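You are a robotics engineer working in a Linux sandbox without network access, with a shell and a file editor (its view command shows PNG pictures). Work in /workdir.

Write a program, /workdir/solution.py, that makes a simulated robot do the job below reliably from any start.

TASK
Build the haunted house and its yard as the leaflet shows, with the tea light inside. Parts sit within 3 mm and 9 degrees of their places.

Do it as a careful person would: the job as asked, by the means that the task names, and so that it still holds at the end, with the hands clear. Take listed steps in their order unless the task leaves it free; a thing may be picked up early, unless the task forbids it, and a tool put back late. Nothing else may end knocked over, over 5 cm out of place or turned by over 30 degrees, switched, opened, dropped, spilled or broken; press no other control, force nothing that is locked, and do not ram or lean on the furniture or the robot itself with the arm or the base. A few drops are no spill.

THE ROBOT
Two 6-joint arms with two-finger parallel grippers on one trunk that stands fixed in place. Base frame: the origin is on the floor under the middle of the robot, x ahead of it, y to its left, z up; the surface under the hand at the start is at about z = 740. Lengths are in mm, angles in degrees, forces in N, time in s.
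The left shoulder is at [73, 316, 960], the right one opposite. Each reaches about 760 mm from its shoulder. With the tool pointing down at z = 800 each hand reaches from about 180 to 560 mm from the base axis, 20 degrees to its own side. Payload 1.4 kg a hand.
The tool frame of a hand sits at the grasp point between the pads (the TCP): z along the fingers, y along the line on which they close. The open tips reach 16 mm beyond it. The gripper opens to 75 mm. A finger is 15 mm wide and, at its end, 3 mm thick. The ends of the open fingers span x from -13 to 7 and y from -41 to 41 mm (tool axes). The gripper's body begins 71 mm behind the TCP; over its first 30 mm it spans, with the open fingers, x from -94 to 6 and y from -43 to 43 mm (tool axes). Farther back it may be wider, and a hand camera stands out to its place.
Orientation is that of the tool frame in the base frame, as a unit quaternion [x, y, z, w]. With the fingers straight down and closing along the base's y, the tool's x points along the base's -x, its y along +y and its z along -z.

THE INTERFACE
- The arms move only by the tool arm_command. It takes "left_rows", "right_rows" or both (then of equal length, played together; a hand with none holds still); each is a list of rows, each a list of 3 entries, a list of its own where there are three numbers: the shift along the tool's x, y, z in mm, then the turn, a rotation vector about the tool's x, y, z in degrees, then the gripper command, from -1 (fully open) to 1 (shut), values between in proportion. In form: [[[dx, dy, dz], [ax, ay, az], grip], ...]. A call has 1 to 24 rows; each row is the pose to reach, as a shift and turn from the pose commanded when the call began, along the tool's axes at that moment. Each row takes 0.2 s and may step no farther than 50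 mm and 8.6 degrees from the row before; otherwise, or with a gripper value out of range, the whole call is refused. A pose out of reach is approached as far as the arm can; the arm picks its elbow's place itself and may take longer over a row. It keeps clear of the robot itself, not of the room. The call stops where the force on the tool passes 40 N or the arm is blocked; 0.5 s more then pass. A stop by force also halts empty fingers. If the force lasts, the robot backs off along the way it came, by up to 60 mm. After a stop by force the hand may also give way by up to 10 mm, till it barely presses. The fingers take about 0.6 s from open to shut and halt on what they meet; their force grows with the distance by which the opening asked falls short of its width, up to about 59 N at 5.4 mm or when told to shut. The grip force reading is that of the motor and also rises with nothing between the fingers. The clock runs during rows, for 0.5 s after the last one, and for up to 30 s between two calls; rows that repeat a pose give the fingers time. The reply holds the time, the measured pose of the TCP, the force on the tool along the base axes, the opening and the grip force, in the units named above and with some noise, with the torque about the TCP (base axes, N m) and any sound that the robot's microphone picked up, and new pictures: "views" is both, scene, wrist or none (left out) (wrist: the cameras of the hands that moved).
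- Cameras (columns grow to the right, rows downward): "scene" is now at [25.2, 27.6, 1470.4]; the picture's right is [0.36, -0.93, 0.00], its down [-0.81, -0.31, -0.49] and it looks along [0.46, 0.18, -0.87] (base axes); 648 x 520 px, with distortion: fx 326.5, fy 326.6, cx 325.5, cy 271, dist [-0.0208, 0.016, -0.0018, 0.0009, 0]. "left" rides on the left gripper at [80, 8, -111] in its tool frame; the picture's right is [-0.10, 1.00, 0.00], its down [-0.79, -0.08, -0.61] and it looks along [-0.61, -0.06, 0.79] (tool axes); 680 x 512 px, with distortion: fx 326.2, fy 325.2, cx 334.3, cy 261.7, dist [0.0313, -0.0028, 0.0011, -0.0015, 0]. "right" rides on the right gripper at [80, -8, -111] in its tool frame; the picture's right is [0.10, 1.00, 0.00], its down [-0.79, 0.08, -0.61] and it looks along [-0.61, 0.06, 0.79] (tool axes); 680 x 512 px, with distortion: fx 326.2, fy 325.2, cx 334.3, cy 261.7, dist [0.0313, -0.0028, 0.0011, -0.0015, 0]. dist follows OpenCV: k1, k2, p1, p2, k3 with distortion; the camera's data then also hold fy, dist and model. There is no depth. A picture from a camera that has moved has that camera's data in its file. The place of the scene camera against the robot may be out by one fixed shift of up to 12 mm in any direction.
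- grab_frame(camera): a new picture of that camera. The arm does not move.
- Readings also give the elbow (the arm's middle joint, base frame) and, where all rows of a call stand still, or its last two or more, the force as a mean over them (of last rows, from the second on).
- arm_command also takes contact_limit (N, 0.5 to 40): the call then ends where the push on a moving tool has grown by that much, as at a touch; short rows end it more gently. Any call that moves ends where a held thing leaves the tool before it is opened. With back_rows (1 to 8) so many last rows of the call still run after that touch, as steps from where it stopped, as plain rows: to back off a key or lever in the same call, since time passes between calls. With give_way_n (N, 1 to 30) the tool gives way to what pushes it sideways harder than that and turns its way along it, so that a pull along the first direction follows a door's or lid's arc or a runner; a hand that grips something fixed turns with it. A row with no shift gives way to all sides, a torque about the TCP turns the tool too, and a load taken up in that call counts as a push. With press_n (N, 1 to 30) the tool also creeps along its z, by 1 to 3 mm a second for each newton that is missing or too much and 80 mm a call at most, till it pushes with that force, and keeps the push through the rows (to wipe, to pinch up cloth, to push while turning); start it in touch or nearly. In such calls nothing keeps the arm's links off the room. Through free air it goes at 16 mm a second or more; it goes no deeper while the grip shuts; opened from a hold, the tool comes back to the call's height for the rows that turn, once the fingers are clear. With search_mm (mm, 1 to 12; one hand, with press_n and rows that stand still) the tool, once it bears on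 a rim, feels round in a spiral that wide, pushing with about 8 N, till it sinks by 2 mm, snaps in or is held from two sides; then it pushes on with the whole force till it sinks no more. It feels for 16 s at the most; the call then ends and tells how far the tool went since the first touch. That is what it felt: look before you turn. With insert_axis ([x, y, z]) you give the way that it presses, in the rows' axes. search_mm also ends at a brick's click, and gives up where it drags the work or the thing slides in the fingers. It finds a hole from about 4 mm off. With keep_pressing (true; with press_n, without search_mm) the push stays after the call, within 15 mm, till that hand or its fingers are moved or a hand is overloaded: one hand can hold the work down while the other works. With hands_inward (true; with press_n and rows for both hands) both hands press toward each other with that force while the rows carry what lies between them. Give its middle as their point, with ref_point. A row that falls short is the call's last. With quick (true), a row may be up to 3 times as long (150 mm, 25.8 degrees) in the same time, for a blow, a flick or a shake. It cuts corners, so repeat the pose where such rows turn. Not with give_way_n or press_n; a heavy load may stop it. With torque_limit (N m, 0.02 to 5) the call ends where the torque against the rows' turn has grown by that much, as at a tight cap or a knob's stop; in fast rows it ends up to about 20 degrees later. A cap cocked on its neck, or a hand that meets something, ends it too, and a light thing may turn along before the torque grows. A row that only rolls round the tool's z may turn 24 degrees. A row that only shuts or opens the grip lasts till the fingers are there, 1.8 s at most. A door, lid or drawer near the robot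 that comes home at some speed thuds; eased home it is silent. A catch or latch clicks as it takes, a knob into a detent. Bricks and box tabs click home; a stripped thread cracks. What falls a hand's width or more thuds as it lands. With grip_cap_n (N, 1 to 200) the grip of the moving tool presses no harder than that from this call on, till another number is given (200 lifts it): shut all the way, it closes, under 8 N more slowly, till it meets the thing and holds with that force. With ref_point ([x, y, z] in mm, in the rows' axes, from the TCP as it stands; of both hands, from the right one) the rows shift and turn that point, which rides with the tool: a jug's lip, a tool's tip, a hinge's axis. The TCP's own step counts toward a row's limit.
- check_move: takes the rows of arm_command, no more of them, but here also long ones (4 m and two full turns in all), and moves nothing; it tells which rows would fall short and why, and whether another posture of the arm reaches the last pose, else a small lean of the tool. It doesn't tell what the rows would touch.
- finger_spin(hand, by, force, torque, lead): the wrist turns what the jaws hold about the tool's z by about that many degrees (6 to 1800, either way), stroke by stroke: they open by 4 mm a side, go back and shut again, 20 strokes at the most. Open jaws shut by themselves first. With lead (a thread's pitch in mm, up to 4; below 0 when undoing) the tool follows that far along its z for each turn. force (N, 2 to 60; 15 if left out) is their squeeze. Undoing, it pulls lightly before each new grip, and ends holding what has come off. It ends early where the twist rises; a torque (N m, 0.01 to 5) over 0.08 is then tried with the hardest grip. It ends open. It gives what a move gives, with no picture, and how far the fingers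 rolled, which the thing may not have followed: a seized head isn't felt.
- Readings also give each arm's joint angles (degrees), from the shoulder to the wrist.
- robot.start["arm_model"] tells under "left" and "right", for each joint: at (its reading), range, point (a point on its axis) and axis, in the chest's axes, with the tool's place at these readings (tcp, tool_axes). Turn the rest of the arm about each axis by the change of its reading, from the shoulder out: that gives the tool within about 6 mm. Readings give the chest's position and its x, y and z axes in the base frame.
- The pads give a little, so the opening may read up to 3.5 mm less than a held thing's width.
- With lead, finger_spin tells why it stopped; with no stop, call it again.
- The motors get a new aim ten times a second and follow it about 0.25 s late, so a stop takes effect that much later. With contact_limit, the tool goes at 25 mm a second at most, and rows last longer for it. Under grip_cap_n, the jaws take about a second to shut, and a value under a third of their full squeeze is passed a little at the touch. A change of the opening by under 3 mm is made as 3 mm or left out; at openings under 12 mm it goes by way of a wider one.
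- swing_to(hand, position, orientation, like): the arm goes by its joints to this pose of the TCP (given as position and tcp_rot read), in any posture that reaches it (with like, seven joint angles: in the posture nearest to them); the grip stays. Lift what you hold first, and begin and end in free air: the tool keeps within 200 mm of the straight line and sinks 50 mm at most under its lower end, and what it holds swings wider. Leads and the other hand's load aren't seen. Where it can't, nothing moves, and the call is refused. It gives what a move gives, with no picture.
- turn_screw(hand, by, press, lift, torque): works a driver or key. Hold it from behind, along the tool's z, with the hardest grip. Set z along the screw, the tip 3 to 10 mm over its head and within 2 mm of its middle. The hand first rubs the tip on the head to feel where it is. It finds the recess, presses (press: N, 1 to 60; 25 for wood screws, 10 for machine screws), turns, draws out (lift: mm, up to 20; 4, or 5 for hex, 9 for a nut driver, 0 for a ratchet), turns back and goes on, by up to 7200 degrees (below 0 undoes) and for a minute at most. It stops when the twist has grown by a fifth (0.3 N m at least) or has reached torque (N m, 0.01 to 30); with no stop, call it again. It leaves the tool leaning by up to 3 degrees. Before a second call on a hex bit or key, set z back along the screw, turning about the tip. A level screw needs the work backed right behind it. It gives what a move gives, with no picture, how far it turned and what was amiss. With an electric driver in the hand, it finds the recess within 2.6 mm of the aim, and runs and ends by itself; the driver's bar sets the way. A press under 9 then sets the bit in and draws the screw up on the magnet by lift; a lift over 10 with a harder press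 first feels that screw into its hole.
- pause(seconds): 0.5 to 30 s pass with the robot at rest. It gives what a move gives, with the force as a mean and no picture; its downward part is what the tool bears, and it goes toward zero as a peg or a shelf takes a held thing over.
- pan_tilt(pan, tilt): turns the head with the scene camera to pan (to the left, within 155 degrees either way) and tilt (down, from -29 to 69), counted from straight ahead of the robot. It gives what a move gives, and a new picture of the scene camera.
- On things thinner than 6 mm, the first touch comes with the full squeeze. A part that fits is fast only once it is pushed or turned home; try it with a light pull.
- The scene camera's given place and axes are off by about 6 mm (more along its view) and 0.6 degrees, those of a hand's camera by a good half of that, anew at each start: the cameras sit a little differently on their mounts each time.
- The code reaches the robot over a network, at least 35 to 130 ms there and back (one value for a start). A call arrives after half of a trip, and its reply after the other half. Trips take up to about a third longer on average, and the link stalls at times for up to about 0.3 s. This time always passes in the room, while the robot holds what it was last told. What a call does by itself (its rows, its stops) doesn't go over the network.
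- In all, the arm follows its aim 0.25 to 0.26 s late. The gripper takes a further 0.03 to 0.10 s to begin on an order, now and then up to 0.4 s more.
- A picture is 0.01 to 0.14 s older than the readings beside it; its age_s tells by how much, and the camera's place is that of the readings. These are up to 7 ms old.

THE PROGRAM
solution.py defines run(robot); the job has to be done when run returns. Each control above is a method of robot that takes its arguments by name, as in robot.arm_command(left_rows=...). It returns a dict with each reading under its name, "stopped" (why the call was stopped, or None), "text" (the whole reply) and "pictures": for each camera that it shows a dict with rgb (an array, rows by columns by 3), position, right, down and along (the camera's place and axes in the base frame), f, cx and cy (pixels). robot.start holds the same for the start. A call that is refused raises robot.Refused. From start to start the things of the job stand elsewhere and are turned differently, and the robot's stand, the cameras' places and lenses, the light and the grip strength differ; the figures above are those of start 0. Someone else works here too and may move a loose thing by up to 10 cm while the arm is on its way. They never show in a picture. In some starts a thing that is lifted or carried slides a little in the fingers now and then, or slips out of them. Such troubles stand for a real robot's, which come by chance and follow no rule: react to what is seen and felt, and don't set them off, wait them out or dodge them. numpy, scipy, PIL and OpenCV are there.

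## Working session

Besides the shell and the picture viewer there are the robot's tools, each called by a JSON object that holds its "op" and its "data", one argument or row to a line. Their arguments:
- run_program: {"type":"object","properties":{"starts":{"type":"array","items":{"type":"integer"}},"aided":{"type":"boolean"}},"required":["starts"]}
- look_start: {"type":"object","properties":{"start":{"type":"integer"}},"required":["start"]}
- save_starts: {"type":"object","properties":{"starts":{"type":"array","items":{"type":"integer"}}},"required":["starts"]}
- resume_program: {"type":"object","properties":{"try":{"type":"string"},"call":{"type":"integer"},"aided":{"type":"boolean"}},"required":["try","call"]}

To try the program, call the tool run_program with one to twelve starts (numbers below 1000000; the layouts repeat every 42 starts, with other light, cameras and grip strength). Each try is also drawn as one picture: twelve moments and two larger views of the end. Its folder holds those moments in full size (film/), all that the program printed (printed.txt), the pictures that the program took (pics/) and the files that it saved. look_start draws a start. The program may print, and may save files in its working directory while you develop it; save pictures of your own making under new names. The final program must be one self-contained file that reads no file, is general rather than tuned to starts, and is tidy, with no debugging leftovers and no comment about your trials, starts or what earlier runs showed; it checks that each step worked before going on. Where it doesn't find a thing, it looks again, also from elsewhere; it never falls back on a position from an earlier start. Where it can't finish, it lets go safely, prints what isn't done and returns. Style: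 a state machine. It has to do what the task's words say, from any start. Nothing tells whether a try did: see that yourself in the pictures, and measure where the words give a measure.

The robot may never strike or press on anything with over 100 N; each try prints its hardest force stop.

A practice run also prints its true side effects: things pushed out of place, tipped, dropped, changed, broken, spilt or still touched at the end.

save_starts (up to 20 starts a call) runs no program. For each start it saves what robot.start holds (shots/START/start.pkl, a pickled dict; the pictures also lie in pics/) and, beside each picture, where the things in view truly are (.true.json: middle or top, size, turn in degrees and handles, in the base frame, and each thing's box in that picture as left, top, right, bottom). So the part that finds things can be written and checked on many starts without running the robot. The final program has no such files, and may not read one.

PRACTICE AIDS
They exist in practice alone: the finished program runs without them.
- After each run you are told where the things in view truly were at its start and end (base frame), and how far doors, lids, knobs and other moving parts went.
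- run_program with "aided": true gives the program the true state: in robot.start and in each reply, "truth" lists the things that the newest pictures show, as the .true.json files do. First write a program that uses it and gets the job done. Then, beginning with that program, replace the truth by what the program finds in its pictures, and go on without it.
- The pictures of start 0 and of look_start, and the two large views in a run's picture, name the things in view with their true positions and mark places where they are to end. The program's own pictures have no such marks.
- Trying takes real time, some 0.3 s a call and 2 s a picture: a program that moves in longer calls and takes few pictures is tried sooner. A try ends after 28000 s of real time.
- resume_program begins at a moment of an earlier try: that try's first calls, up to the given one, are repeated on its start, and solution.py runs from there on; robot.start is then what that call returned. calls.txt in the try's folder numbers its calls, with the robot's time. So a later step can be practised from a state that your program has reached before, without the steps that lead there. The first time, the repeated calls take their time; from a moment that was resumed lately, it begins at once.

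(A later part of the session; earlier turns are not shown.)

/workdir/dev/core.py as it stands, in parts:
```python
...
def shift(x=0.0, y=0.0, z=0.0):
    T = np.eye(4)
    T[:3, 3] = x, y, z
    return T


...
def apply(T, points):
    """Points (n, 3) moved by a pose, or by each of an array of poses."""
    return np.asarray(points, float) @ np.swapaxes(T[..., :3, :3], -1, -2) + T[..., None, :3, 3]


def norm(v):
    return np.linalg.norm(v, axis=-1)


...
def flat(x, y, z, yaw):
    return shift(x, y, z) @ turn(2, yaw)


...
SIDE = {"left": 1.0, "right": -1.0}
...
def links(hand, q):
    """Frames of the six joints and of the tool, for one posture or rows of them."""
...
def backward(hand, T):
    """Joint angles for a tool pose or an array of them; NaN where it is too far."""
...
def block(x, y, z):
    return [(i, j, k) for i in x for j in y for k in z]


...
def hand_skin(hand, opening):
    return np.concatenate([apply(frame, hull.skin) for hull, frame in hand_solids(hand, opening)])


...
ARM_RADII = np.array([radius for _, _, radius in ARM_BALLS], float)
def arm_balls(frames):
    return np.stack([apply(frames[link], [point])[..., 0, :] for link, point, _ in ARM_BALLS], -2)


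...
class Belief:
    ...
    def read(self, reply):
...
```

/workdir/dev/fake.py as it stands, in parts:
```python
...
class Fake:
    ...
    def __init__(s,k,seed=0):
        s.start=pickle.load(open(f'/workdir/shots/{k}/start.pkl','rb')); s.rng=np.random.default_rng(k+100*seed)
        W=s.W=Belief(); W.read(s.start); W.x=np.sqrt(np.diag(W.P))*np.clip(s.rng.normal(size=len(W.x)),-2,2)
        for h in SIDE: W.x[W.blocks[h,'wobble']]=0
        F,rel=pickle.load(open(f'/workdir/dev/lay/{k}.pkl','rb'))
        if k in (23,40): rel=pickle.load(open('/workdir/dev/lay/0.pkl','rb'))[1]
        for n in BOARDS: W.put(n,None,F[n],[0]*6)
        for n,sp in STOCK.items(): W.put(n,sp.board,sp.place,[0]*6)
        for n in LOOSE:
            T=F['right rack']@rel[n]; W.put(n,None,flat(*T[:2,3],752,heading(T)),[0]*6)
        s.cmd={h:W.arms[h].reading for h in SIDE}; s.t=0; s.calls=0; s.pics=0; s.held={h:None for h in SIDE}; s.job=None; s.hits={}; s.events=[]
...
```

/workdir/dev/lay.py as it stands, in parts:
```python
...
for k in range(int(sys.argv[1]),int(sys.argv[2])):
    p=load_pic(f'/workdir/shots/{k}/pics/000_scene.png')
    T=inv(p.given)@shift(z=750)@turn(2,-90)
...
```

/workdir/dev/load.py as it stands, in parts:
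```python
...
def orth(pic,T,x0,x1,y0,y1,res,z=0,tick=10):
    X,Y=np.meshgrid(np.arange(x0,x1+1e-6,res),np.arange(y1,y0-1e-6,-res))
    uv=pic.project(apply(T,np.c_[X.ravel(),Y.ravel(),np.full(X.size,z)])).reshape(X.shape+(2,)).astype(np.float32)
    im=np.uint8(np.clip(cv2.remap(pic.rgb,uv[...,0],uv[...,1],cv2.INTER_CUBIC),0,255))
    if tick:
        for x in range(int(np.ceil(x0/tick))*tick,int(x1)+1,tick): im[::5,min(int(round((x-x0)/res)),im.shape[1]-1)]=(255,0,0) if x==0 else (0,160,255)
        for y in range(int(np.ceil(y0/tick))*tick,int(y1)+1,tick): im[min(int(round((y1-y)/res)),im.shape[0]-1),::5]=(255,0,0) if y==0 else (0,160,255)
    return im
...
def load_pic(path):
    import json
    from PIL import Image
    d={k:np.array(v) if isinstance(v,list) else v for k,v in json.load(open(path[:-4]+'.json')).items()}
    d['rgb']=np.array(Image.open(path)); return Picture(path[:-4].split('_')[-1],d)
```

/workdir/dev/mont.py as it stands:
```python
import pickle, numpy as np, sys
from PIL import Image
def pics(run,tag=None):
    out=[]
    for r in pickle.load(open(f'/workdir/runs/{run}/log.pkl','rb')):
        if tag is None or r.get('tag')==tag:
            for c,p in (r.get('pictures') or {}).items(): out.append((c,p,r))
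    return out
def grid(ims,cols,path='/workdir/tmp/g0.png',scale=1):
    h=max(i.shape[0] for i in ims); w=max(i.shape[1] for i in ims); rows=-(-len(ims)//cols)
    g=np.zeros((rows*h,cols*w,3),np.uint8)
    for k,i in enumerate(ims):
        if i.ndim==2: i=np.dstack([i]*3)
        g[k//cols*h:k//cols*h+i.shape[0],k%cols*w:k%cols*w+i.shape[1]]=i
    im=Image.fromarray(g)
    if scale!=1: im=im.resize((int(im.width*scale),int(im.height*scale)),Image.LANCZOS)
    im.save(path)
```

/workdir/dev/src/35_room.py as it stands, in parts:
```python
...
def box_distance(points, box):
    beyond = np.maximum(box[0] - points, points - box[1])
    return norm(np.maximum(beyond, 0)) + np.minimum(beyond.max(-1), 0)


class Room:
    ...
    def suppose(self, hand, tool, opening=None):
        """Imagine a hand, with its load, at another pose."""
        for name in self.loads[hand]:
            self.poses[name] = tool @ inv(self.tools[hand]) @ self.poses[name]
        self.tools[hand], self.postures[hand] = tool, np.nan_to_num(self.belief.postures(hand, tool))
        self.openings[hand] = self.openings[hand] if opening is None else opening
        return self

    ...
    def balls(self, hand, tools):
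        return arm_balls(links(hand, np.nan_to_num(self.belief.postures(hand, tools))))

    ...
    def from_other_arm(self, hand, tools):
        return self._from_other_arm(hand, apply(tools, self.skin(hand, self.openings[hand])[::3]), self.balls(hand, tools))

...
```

{"op": "run_program", "data": {
  "starts": [0,1],
  "aided": true
}}

```text
start 0: the program ran to its end; ended at 14 s after 150 calls; force stops 0; side effects: none; picture: runs/017_start0/film.png
truly, at the start (base frame, mm): yard base middle [504.0, 149.0, 746.0], turned -89.0 degrees; side wall middle [386.0, 512.0, 783.0], turned -90.0 degrees; side wall middle [385.0, 376.0, 783.0], turned -90.0 degrees; window gable middle [545.0, 375.0, 805.0], turned -90.0 degrees; door gable middle [546.0, 511.0, 805.0], turned -90.0 degrees; chimney ridge middle [321.0, 499.0, 775.0], turned -90.0 degrees; bat cutout middle [320.0, 364.0, 765.0], turned -90.0 degrees; forked tree middle [461.0, 503.0, 800.0], turned -90.0 degrees; tall tree middle [460.0, 383.0, 805.0], turned -90.0 degrees; gravestone cutout middle [465.0, -10.0, 768.0], turned -90.0 degrees; gravestone cutout middle [465.0, -145.0, 768.0], turned -90.0 degrees; ghost cutout middle [465.0, -80.0, 777.0], turned -90.0 degrees; yard pumpkin middle [465.0, -213.0, 770.0], turned -90.0 degrees; picket fence middle [535.0, -55.0, 767.0], turned -90.0 degrees; picket fence middle [535.0, -175.0, 767.0], turned -90.0 degrees; roof board middle [310.0, -12.0, 763.0], turned 175.0 degrees
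truly, at the end (base frame, mm): yard base middle [504.0, 149.0, 746.0], turned -89.0 degrees; side wall middle [386.0, 512.0, 783.0], turned -90.0 degrees; side wall middle [385.0, 376.0, 783.0], turned -90.0 degrees; window gable middle [545.0, 375.0, 805.0], turned -90.0 degrees; door gable middle [546.0, 511.0, 805.0], turned -90.0 degrees; chimney ridge middle [321.0, 499.0, 775.0], turned -90.0 degrees; bat cutout middle [320.0, 364.0, 765.0], turned -90.0 degrees; forked tree middle [461.0, 503.0, 800.0], turned -90.0 degrees; tall tree middle [460.0, 383.0, 805.0], turned -90.0 degrees; gravestone cutout middle [465.0, -10.0, 768.0], turned -90.0 degrees; gravestone cutout middle [465.0, -145.0, 768.0], turned -90.0 degrees; ghost cutout middle [465.0, -80.0, 777.0], turned -90.0 degrees; yard pumpkin middle [465.0, -213.0, 770.0], turned -90.0 degrees; picket fence middle [535.0, -55.0, 767.0], turned -90.0 degrees; picket fence middle [535.0, -175.0, 767.0], turned -90.0 degrees; roof board middle [310.0, -12.0, 763.0], turned 175.0 degrees
e from here)", 'left hand would fall short': "row 14, 15, 16, 17, 18, 19, 20, 21, 22, 23, 24 (row 14: the arm would meet the robot's body; short by 6.0 mm and 0.0 degrees; no clear posture reaches the last pose from here)", 'truth': [{'name': 'yard base', 'centre': [504.0, 149.0, 746.0], 'size': [228.0, 220.0, 12.0], 'yaw': -89.0, 'tilt': 0, 'foot_top_z': [740.0, 752.0]}, {'name': 'side wall', 'centre': [386.0, 512.0, 783.0], 'size': [108.0, 4.0, 78.0], 'yaw': -90.0, 'tilt': 0, 'foot_top_z': [744.0, 822.0]}, {'name': 'side wall', 'centre': [385.0, 376.0, 783.0], 'size': [108.0, 4.0, 78.0], 'yaw': -90.0, 'tilt': 0, 'foot_top_z': [744.0, 822.0]}, {'name': 'window gable', 'centre': [545.0, 375.0, 805.0], 'size': [108.0, 4.0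, 123.0], 'yaw': -90.0, 'tilt': 0, 'foot_top_z': [744.0, 867.0]}, {'name': 'door gable', 'centre': [546.0, 511.0, 805.0], 'size': [108.0, 4.0, 123.0], 'yaw': -90.0, 'tilt': 0, 'foot_top_z': [744.0, 867.0]}, {'name': 'chimney ridge', 'centre': [321.0, 499.0, 775.0], 'size': [127.0, 4.0, 63.0], 'yaw': -90.0, 'tilt': 0, 'foot_top_z': [744.0, 807.0]}, {'name': 'bat cutout', 'centre': [320.0, 364.0, 765.0], 'size': [74.0, 4.0, 42.0], 'yaw': -90.0, 'tilt': 0, 'foot_top_z': [744.0, 786.0]}, {'name': 'forked tree', 'centre': [461.0, 503.0, 800.0], 'size': [69.0, 4.0, 111.0], 'yaw': -90.0, 'tilt': 0, 'foot_top_z': [744.0, 855.0]}, {'name': 'tall tree', 'centre': [460.0, 383.0, 805.0], 'size': [64.0, 4.0, 122.0], 'yaw': -90.0, 'tilt': 0, 'foot_top_z': [744.0, 866.0]}, {'name': 'gravestone cutout', 'centre': [465.0, -10.0, 768.0], 'size': [27.0, 4.0, 48.0], 'yaw': -90.0, 'tilt': 0, 'foot_top_z': [744.0, 792.0]}, {'name': 'gravestone cutout', 'centre': [465.0, -145.0, 768.0], 'size': [27.0, 4.0, 48.0], 'yaw': -90.0, 'tilt': 0, 'foot_top_z': [744.0, 792.0]}, {'name': 'ghost cutout', 'centre': [465.0, -80.0, 777.0], 'size': [52.0, 4.0, 66.0], 'yaw': -90.0, 'tilt': 0, 'foot_top_z': [744.0, 810.0]}, {'name': 'yard pumpkin', 'centre': [465.0, -213.0, 770.0], 'size': [50.0, 4.0, 52.0], 'yaw': -90.0, 'tilt': 0, 'foot_top_z': [744.0, 796.0]}, {'name': 'picket fence', 'centre': [535.0, -55.0, 767.0], 'size': [73.0, 4.0, 47.0], 'yaw': -90.0, 'tilt': 0, 'foot_top_z': [744.0, 791.0]}, {'name': 'picket fence', 'centre': [535.0, -175.0, 767.0], 'size': [73.0, 4.0, 47.0], 'yaw': -90.0, 'tilt': 0, 'foot_top_z': [744.0, 791.0]}, {'name': 'roof board', 'centre': [310.0, -12.0, 763.0], 'size': [74.0, 104.0, 20.0], 'yaw': 175.0, 'tilt': 0, 'foot_top_z': [753.0, 773.0]}]}

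start 1: the program ran to its end; ended at 11 s after 150 calls; force stops 0; side effects: none; picture: runs/017_start1/film.png
truly, at the start (base frame, mm): yard base middle [390.0, 17.0, 746.0], turned -93.0 degrees; side wall middle [255.0, 363.0, 783.0], turned -91.0 degrees; side wall middle [253.0, 227.0, 783.0], turned -91.0 degrees; window gable middle [413.0, 225.0, 805.0], turned -91.0 degrees; door gable middle [415.0, 361.0, 805.0], turned -91.0 degrees; chimney ridge middle [189.0, 351.0, 775.0], turned -91.0 degrees; bat cutout middle [187.0, 216.0, 765.0], turned -91.0 degrees; forked tree middle [330.0, 354.0, 800.0], turned -91.0 degrees; tall tree middle [328.0, 234.0, 805.0], turned -91.0 degrees; gravestone cutout middle [340.0, -157.0, 768.0], turned -85.0 degrees; gravestone cutout middle [350.0, -292.0, 768.0], turned -85.0 degrees; ghost cutout middle [345.0, -227.0, 777.0], turned -85.0 degrees; yard pumpkin middle [356.0, -359.0, 770.0], turned -85.0 degrees; picket fence middle [413.0, -196.0, 767.0], turned -85.0 degrees; picket fence middle [423.0, -316.0, 767.0], turned -85.0 degrees; roof board middle [262.0, -168.0, 763.0], turned -162.0 degrees
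truly, at the end (base frame, mm): yard base middle [390.0, 17.0, 746.0], turned -93.0 degrees; side wall middle [255.0, 363.0, 783.0], turned -91.0 degrees; side wall middle [253.0, 227.0, 783.0], turned -91.0 degrees; window gable middle [413.0, 225.0, 805.0], turned -91.0 degrees; door gable middle [415.0, 361.0, 805.0], turned -91.0 degrees; chimney ridge middle [189.0, 351.0, 775.0], turned -91.0 degrees; bat cutout middle [187.0, 216.0, 765.0], turned -91.0 degrees; forked tree middle [330.0, 354.0, 800.0], turned -91.0 degrees; tall tree middle [328.0, 234.0, 805.0], turned -91.0 degrees; gravestone cutout middle [340.0, -157.0, 768.0], turned -85.0 degrees; gravestone cutout middle [350.0, -292.0, 768.0], turned -85.0 degrees; ghost cutout middle [345.0, -227.0, 777.0], turned -85.0 degrees; yard pumpkin middle [356.0, -359.0, 770.0], turned -85.0 degrees; picket fence middle [413.0, -196.0, 767.0], turned -85.0 degrees; picket fence middle [423.0, -316.0, 767.0], turned -85.0 degrees; roof board middle [262.0, -168.0, 763.0], turned -162.0 degrees
nother posture of the arm reaches the last pose)', 'right hand would fall short': 'row 9, 10 (row 9: the arm would meet the other arm; short by 7.0 mm and 0.0 degrees; no clear posture reaches the last pose from here)', 'truth': [{'name': 'yard base', 'centre': [390.0, 17.0, 746.0], 'size': [228.0, 220.0, 12.0], 'yaw': -93.0, 'tilt': 0, 'foot_top_z': [740.0, 752.0]}, {'name': 'side wall', 'centre': [255.0, 363.0, 783.0], 'size': [108.0, 4.0, 78.0], 'yaw': -91.0, 'tilt': 0, 'foot_top_z': [744.0, 822.0]}, {'name': 'side wall', 'centre': [253.0, 227.0, 783.0], 'size': [108.0, 4.0, 78.0], 'yaw': -91.0, 'tilt': 0, 'foot_top_z': [744.0, 822.0]}, {'name': 'window gable', 'centre': [413.0, 225.0, 805.0], 'size': [108.0, 4.0,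 123.0], 'yaw': -91.0, 'tilt': 0, 'foot_top_z': [744.0, 867.0]}, {'name': 'door gable', 'centre': [415.0, 361.0, 805.0], 'size': [108.0, 4.0, 123.0], 'yaw': -91.0, 'tilt': 0, 'foot_top_z': [744.0, 867.0]}, {'name': 'chimney ridge', 'centre': [189.0, 351.0, 775.0], 'size': [127.0, 4.0, 63.0], 'yaw': -91.0, 'tilt': 0, 'foot_top_z': [744.0, 807.0]}, {'name': 'bat cutout', 'centre': [187.0, 216.0, 765.0], 'size': [74.0, 4.0, 42.0], 'yaw': -91.0, 'tilt': 0, 'foot_top_z': [744.0, 786.0]}, {'name': 'forked tree', 'centre': [330.0, 354.0, 800.0], 'size': [69.0, 4.0, 111.0], 'yaw': -91.0, 'tilt': 0, 'foot_top_z': [744.0, 855.0]}, {'name': 'tall tree', 'centre': [328.0, 234.0, 805.0], 'size': [64.0, 4.0, 122.0], 'yaw': -91.0, 'tilt': 0, 'foot_top_z': [744.0, 866.0]}, {'name': 'gravestone cutout', 'centre': [340.0, -157.0, 768.0], 'size': [27.0, 4.0, 48.0], 'yaw': -85.0, 'tilt': 0, 'foot_top_z': [744.0, 792.0]}, {'name': 'gravestone cutout', 'centre': [350.0, -292.0, 768.0], 'size': [27.0, 4.0, 48.0], 'yaw': -85.0, 'tilt': 0, 'foot_top_z': [744.0, 792.0]}, {'name': 'ghost cutout', 'centre': [345.0, -227.0, 777.0], 'size': [52.0, 4.0, 66.0], 'yaw': -85.0, 'tilt': 0, 'foot_top_z': [744.0, 810.0]}, {'name': 'yard pumpkin', 'centre': [356.0, -359.0, 770.0], 'size': [50.0, 4.0, 52.0], 'yaw': -85.0, 'tilt': 0, 'foot_top_z': [744.0, 796.0]}, {'name': 'picket fence', 'centre': [413.0, -196.0, 767.0], 'size': [73.0, 4.0, 47.0], 'yaw': -85.0, 'tilt': 0, 'foot_top_z': [744.0, 791.0]}, {'name': 'picket fence', 'centre': [423.0, -316.0, 767.0], 'size': [73.0, 4.0, 47.0], 'yaw': -85.0, 'tilt': 0, 'foot_top_z': [744.0, 791.0]}, {'name': 'roof board', 'centre': [262.0, -168.0, 763.0], 'size': [74.0, 104.0, 20.0], 'yaw': -162.0, 'tilt': 0, 'foot_top_z': [753.0, 773.0]}]}
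```

```bash
cd /workdir/dev; cat > m21.py <<'E'
from load import *
import re
B=Belief(); B.read(pickle.load(open('/workdir/shots/0/start.pkl','rb')))
def first(text):
    m=[(int(a),b) for a,b in re.findall(r'\(row (\d+): ([^;]*)',text)]
    return min(m) if m else (None,None)
box=np.array([(-90,-440,797),(163,440,860.)]); res=[]
for info,text in pickle.load(open('/workdir/runs/017_start0/probe.pkl','rb')):
    r,why=first(text)
    if r is None or r<8: continue
    T=info['left'][r-1]@shift(); T=shift(3)@T
    sk=apply(T,hand_skin('left',21)); d=box_distance(sk,box); i=d.argmin(); balls=arm_balls(links('left',backward('left',T)))
    own=(norm(sk[:,None]-balls[None,:10])-ARM_RADII[:10]).min()
    res.append((d.min(),own,*hand_skin('left',21)[i],T[0,3],T[2,3],why[18:30]))
res.sort()
print(len(res),np.percentile([r[0] for r in res],[0,5,25,50,75,95,100]))
for r in res[:3]+res[20:-12:12]+res[-12:]: print(np.round(r[:-1]),r[-1])
res=[]
for info,text in pickle.load(open('/workdir/runs/017_start1/probe.pkl','rb')):
    r,why=first(text)
    if r is None or r<8 or 'other' not in why: continue
    T={h:shift(y=4*SIDE[h])@info[h][r-1] for h in SIDE}; R=Room(B); R.openings={h:21 for h in SIDE}
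    a=R.suppose('right',T['right']).from_other_arm('left',T['left'][None])[0]; b=R.suppose('left',T['left']).from_other_arm('right',T['right'][None])[0]
    res.append((a,b))
res=np.array(res); print(len(res),np.percentile(res.max(1),[0,5,25,50,75,90,95,100]),np.percentile(res.min(1),[0,5,25,50,75,90,95,100]))
E
python m21.py
```

```text
143 [-7.78 -0.51 13.05 15.17 16.97 18.6  33.16]
[  -8.  104.   92.   -6. -101.  256.  765.]  the robot's
[ -3.  61.   6.  40. -71. 172. 776.]  the robot's
[ -2.  55.   6. -10. -16. 166. 783.]  the robot's
[  4.  -3.   6. -13.  16. 178. 808.]  the robot's
[ 13.  76.   6.  46. -66. 220. 786.]  the robot's
[ 13.  69.   6.  46. -66. 226. 787.]  the robot's
[ 15.  89.   6.  46. -66. 220. 775.]  the robot's
[ 15.  83. -11.  46. -66. 226. 782.]  the robot's
[ 16.  88. -94. -46. -84. 226. 805.]  the robot's
[  16.   70.  -94.  -46. -101.  226.  791.]  the robot's
[ 17.  99.   6.  46. -66. 226. 768.]  the robot's
[  17.   96.  -94.  -46. -101.  232.  777.]  the robot's
[ 18.  78.   6.  46. -66. 226. 798.]  the robot's
[ 18.  95. -29. -46. -66. 226. 783.]  the robot's
[ 18.  95. -94. -46. -66. 232. 797.]  the robot's
[ 18.  74. -94. -46. -84. 232. 792.]  the robot's
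[ 19.  67.   6.  46. -66. 226. 809.]  the robot's
[ 19.  79.   6. -46. -66. 226. 797.]  the robot's
[ 19.  83.   6.  46. -66. 226. 805.]  the robot's
[ 19.  72.   6.  46. -66. 226. 805.]  the robot's
[ 19.  82.   6. -46. -66. 226. 802.]  the robot's
[ 20.  71.   6. -46. -66. 226. 804.]  the robot's
[ 20.  78.   6. -46. -66. 226. 806.]  the robot's
[ 30.  -5.   6.  14.   8. 202. 805.]  the robot's
[  33.    1.   92.   -6. -101.  220.  805.]  the robot's
50 [-27.63 -26.67 -17.84 -12.67  -1.5    5.29   7.9   19.8 ] [-38.78 -35.64 -29.88 -23.81 -12.64  -4.07   1.58  11.68]
```

```bash
cd /workdir/dev; cat > m22.py <<'E'
from runs import *
ims=[]
for k in (1,17,22,14,23,5,11,31,26,0,12,19):
    p=load_pic(f'/workdir/shots/{k}/pics/000_scene.png'); F,rel=pickle.load(open(f'lay/{k}.pkl','rb')); cam=p.given
    x=np.mean([F[r][0,3] for r in RACKS]); y=np.mean([F[r][1,3] for r in RACKS]); 
    im=orth(p,inv(cam)@flat(x,y,740,-90),-460,330,-170,480,2.0,tick=0)
    bb=apply(F['base'],block((-114,114),(-110,110),(0,)))[:,0].max()-x
    for v,c in ((215,(255,0,0)),(bb+30,(0,255,0)),(300,(0,0,255))): im[int((480-v)/2),::3]=c
    cv2.putText(im,str(k),(5,20),0,0.7,(255,255,0),2); ims.append(im)
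grid(ims,4,scale=1)
E
python m22.py
```

```text
(no output)
```

View /workdir/tmp/g0.png

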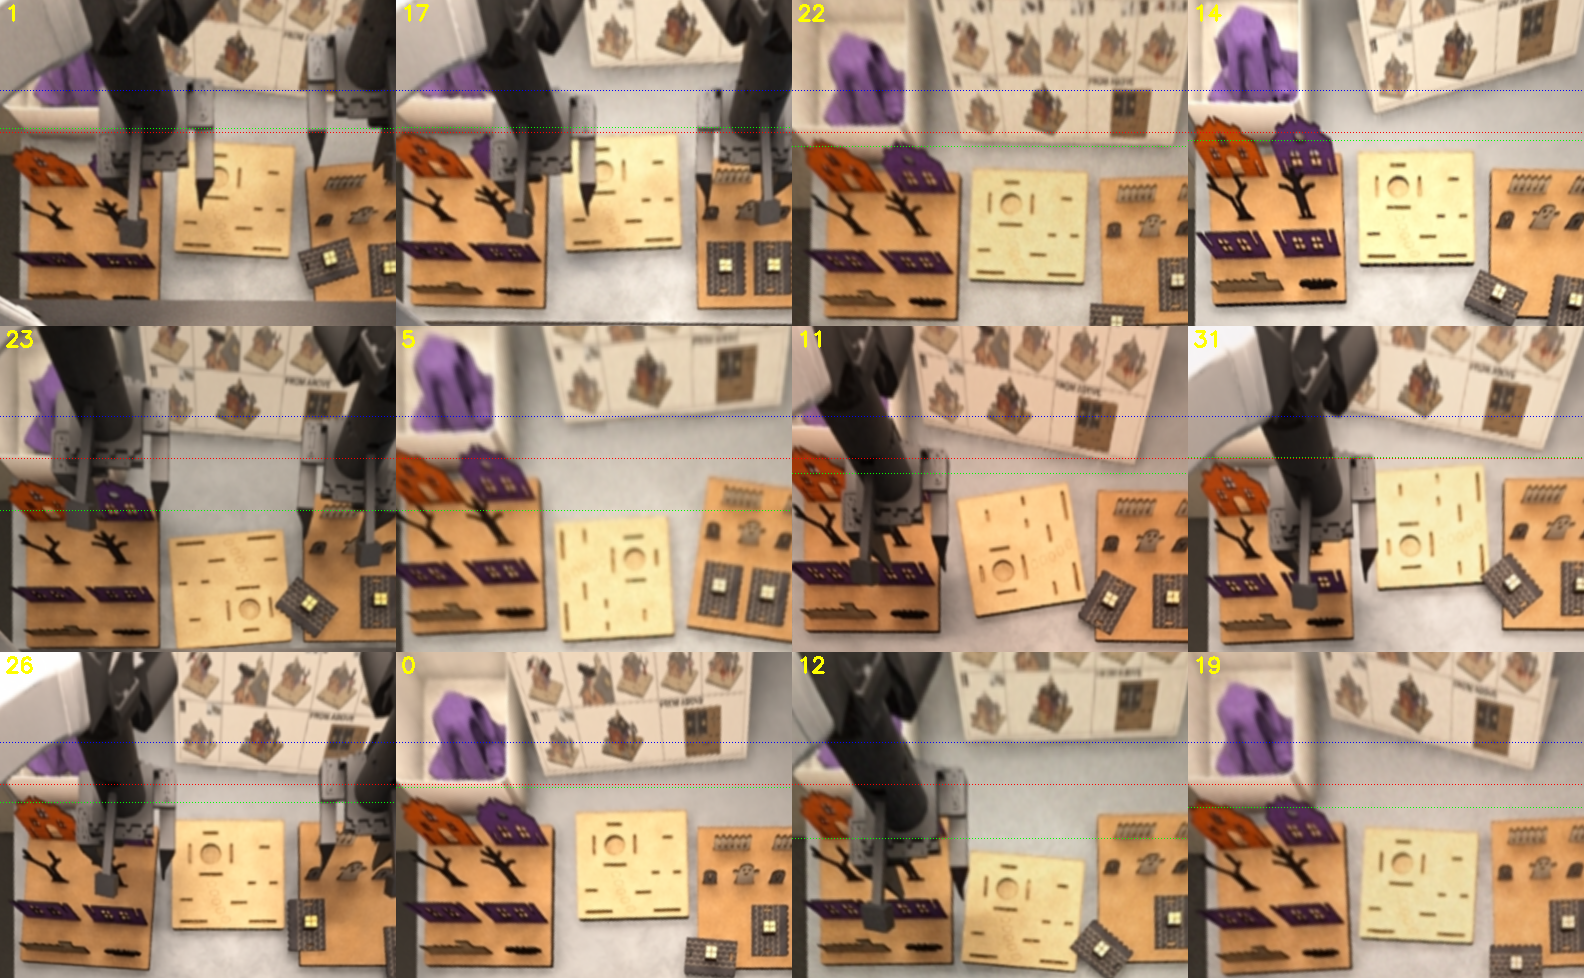

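```bash
cd /workdir/dev; wc -l src/*.py *.py
```

```text
   156 src/10_geometry.py
   175 src/20_models.py
    94 src/25_bodies.py
   136 src/28_kit.py
   159 src/30_belief.py
   185 src/35_room.py
   202 src/40_vision.py
   132 src/45_eyes.py
   127 src/50_moving.py
   311 src/60_planning.py
   190 src/65_finding.py
   293 src/70_skills.py
   186 src/80_job.py
    54 arm0.py
    56 basefit.py
    12 calfit.py
  2367 core.py
    10 ed.py
    43 exp.py
    15 f1.py
    16 f2.py
   122 fake.py
    18 fing.py
    20 fing2.py
    46 fing3.py
    10 flat.py
    17 flat2.py
    21 flat3.py
    16 flat4.py
    96 harness.py
    15 hooks.py
    39 hov.py
    39 kin.py
    49 kinfit.py
    11 lay.py
    41 load.py
    24 m1.py
    17 m10.py
    19 m11.py
    32 m12.py
     6 m13.py
    12 m14.py
    11 m2.py
    10 m20.py
    25 m21.py
    10 m22.py
     8 m3.py
     9 m4.py
     7 m5.py
    16 m6.py
    11 m7.py
     5 m8.py
    16 m9.py
    17 mont.py
     7 o1.py
    36 plan.py
    41 reach.py
    15 reach2.py
    32 reach3.py
    21 runs.py
    20 shapes.py
    25 show.py
    13 steps.py
    38 t_cal.py
    15 t_scene.py
    46 vis0.py
    24 why.py
  6067 total
```

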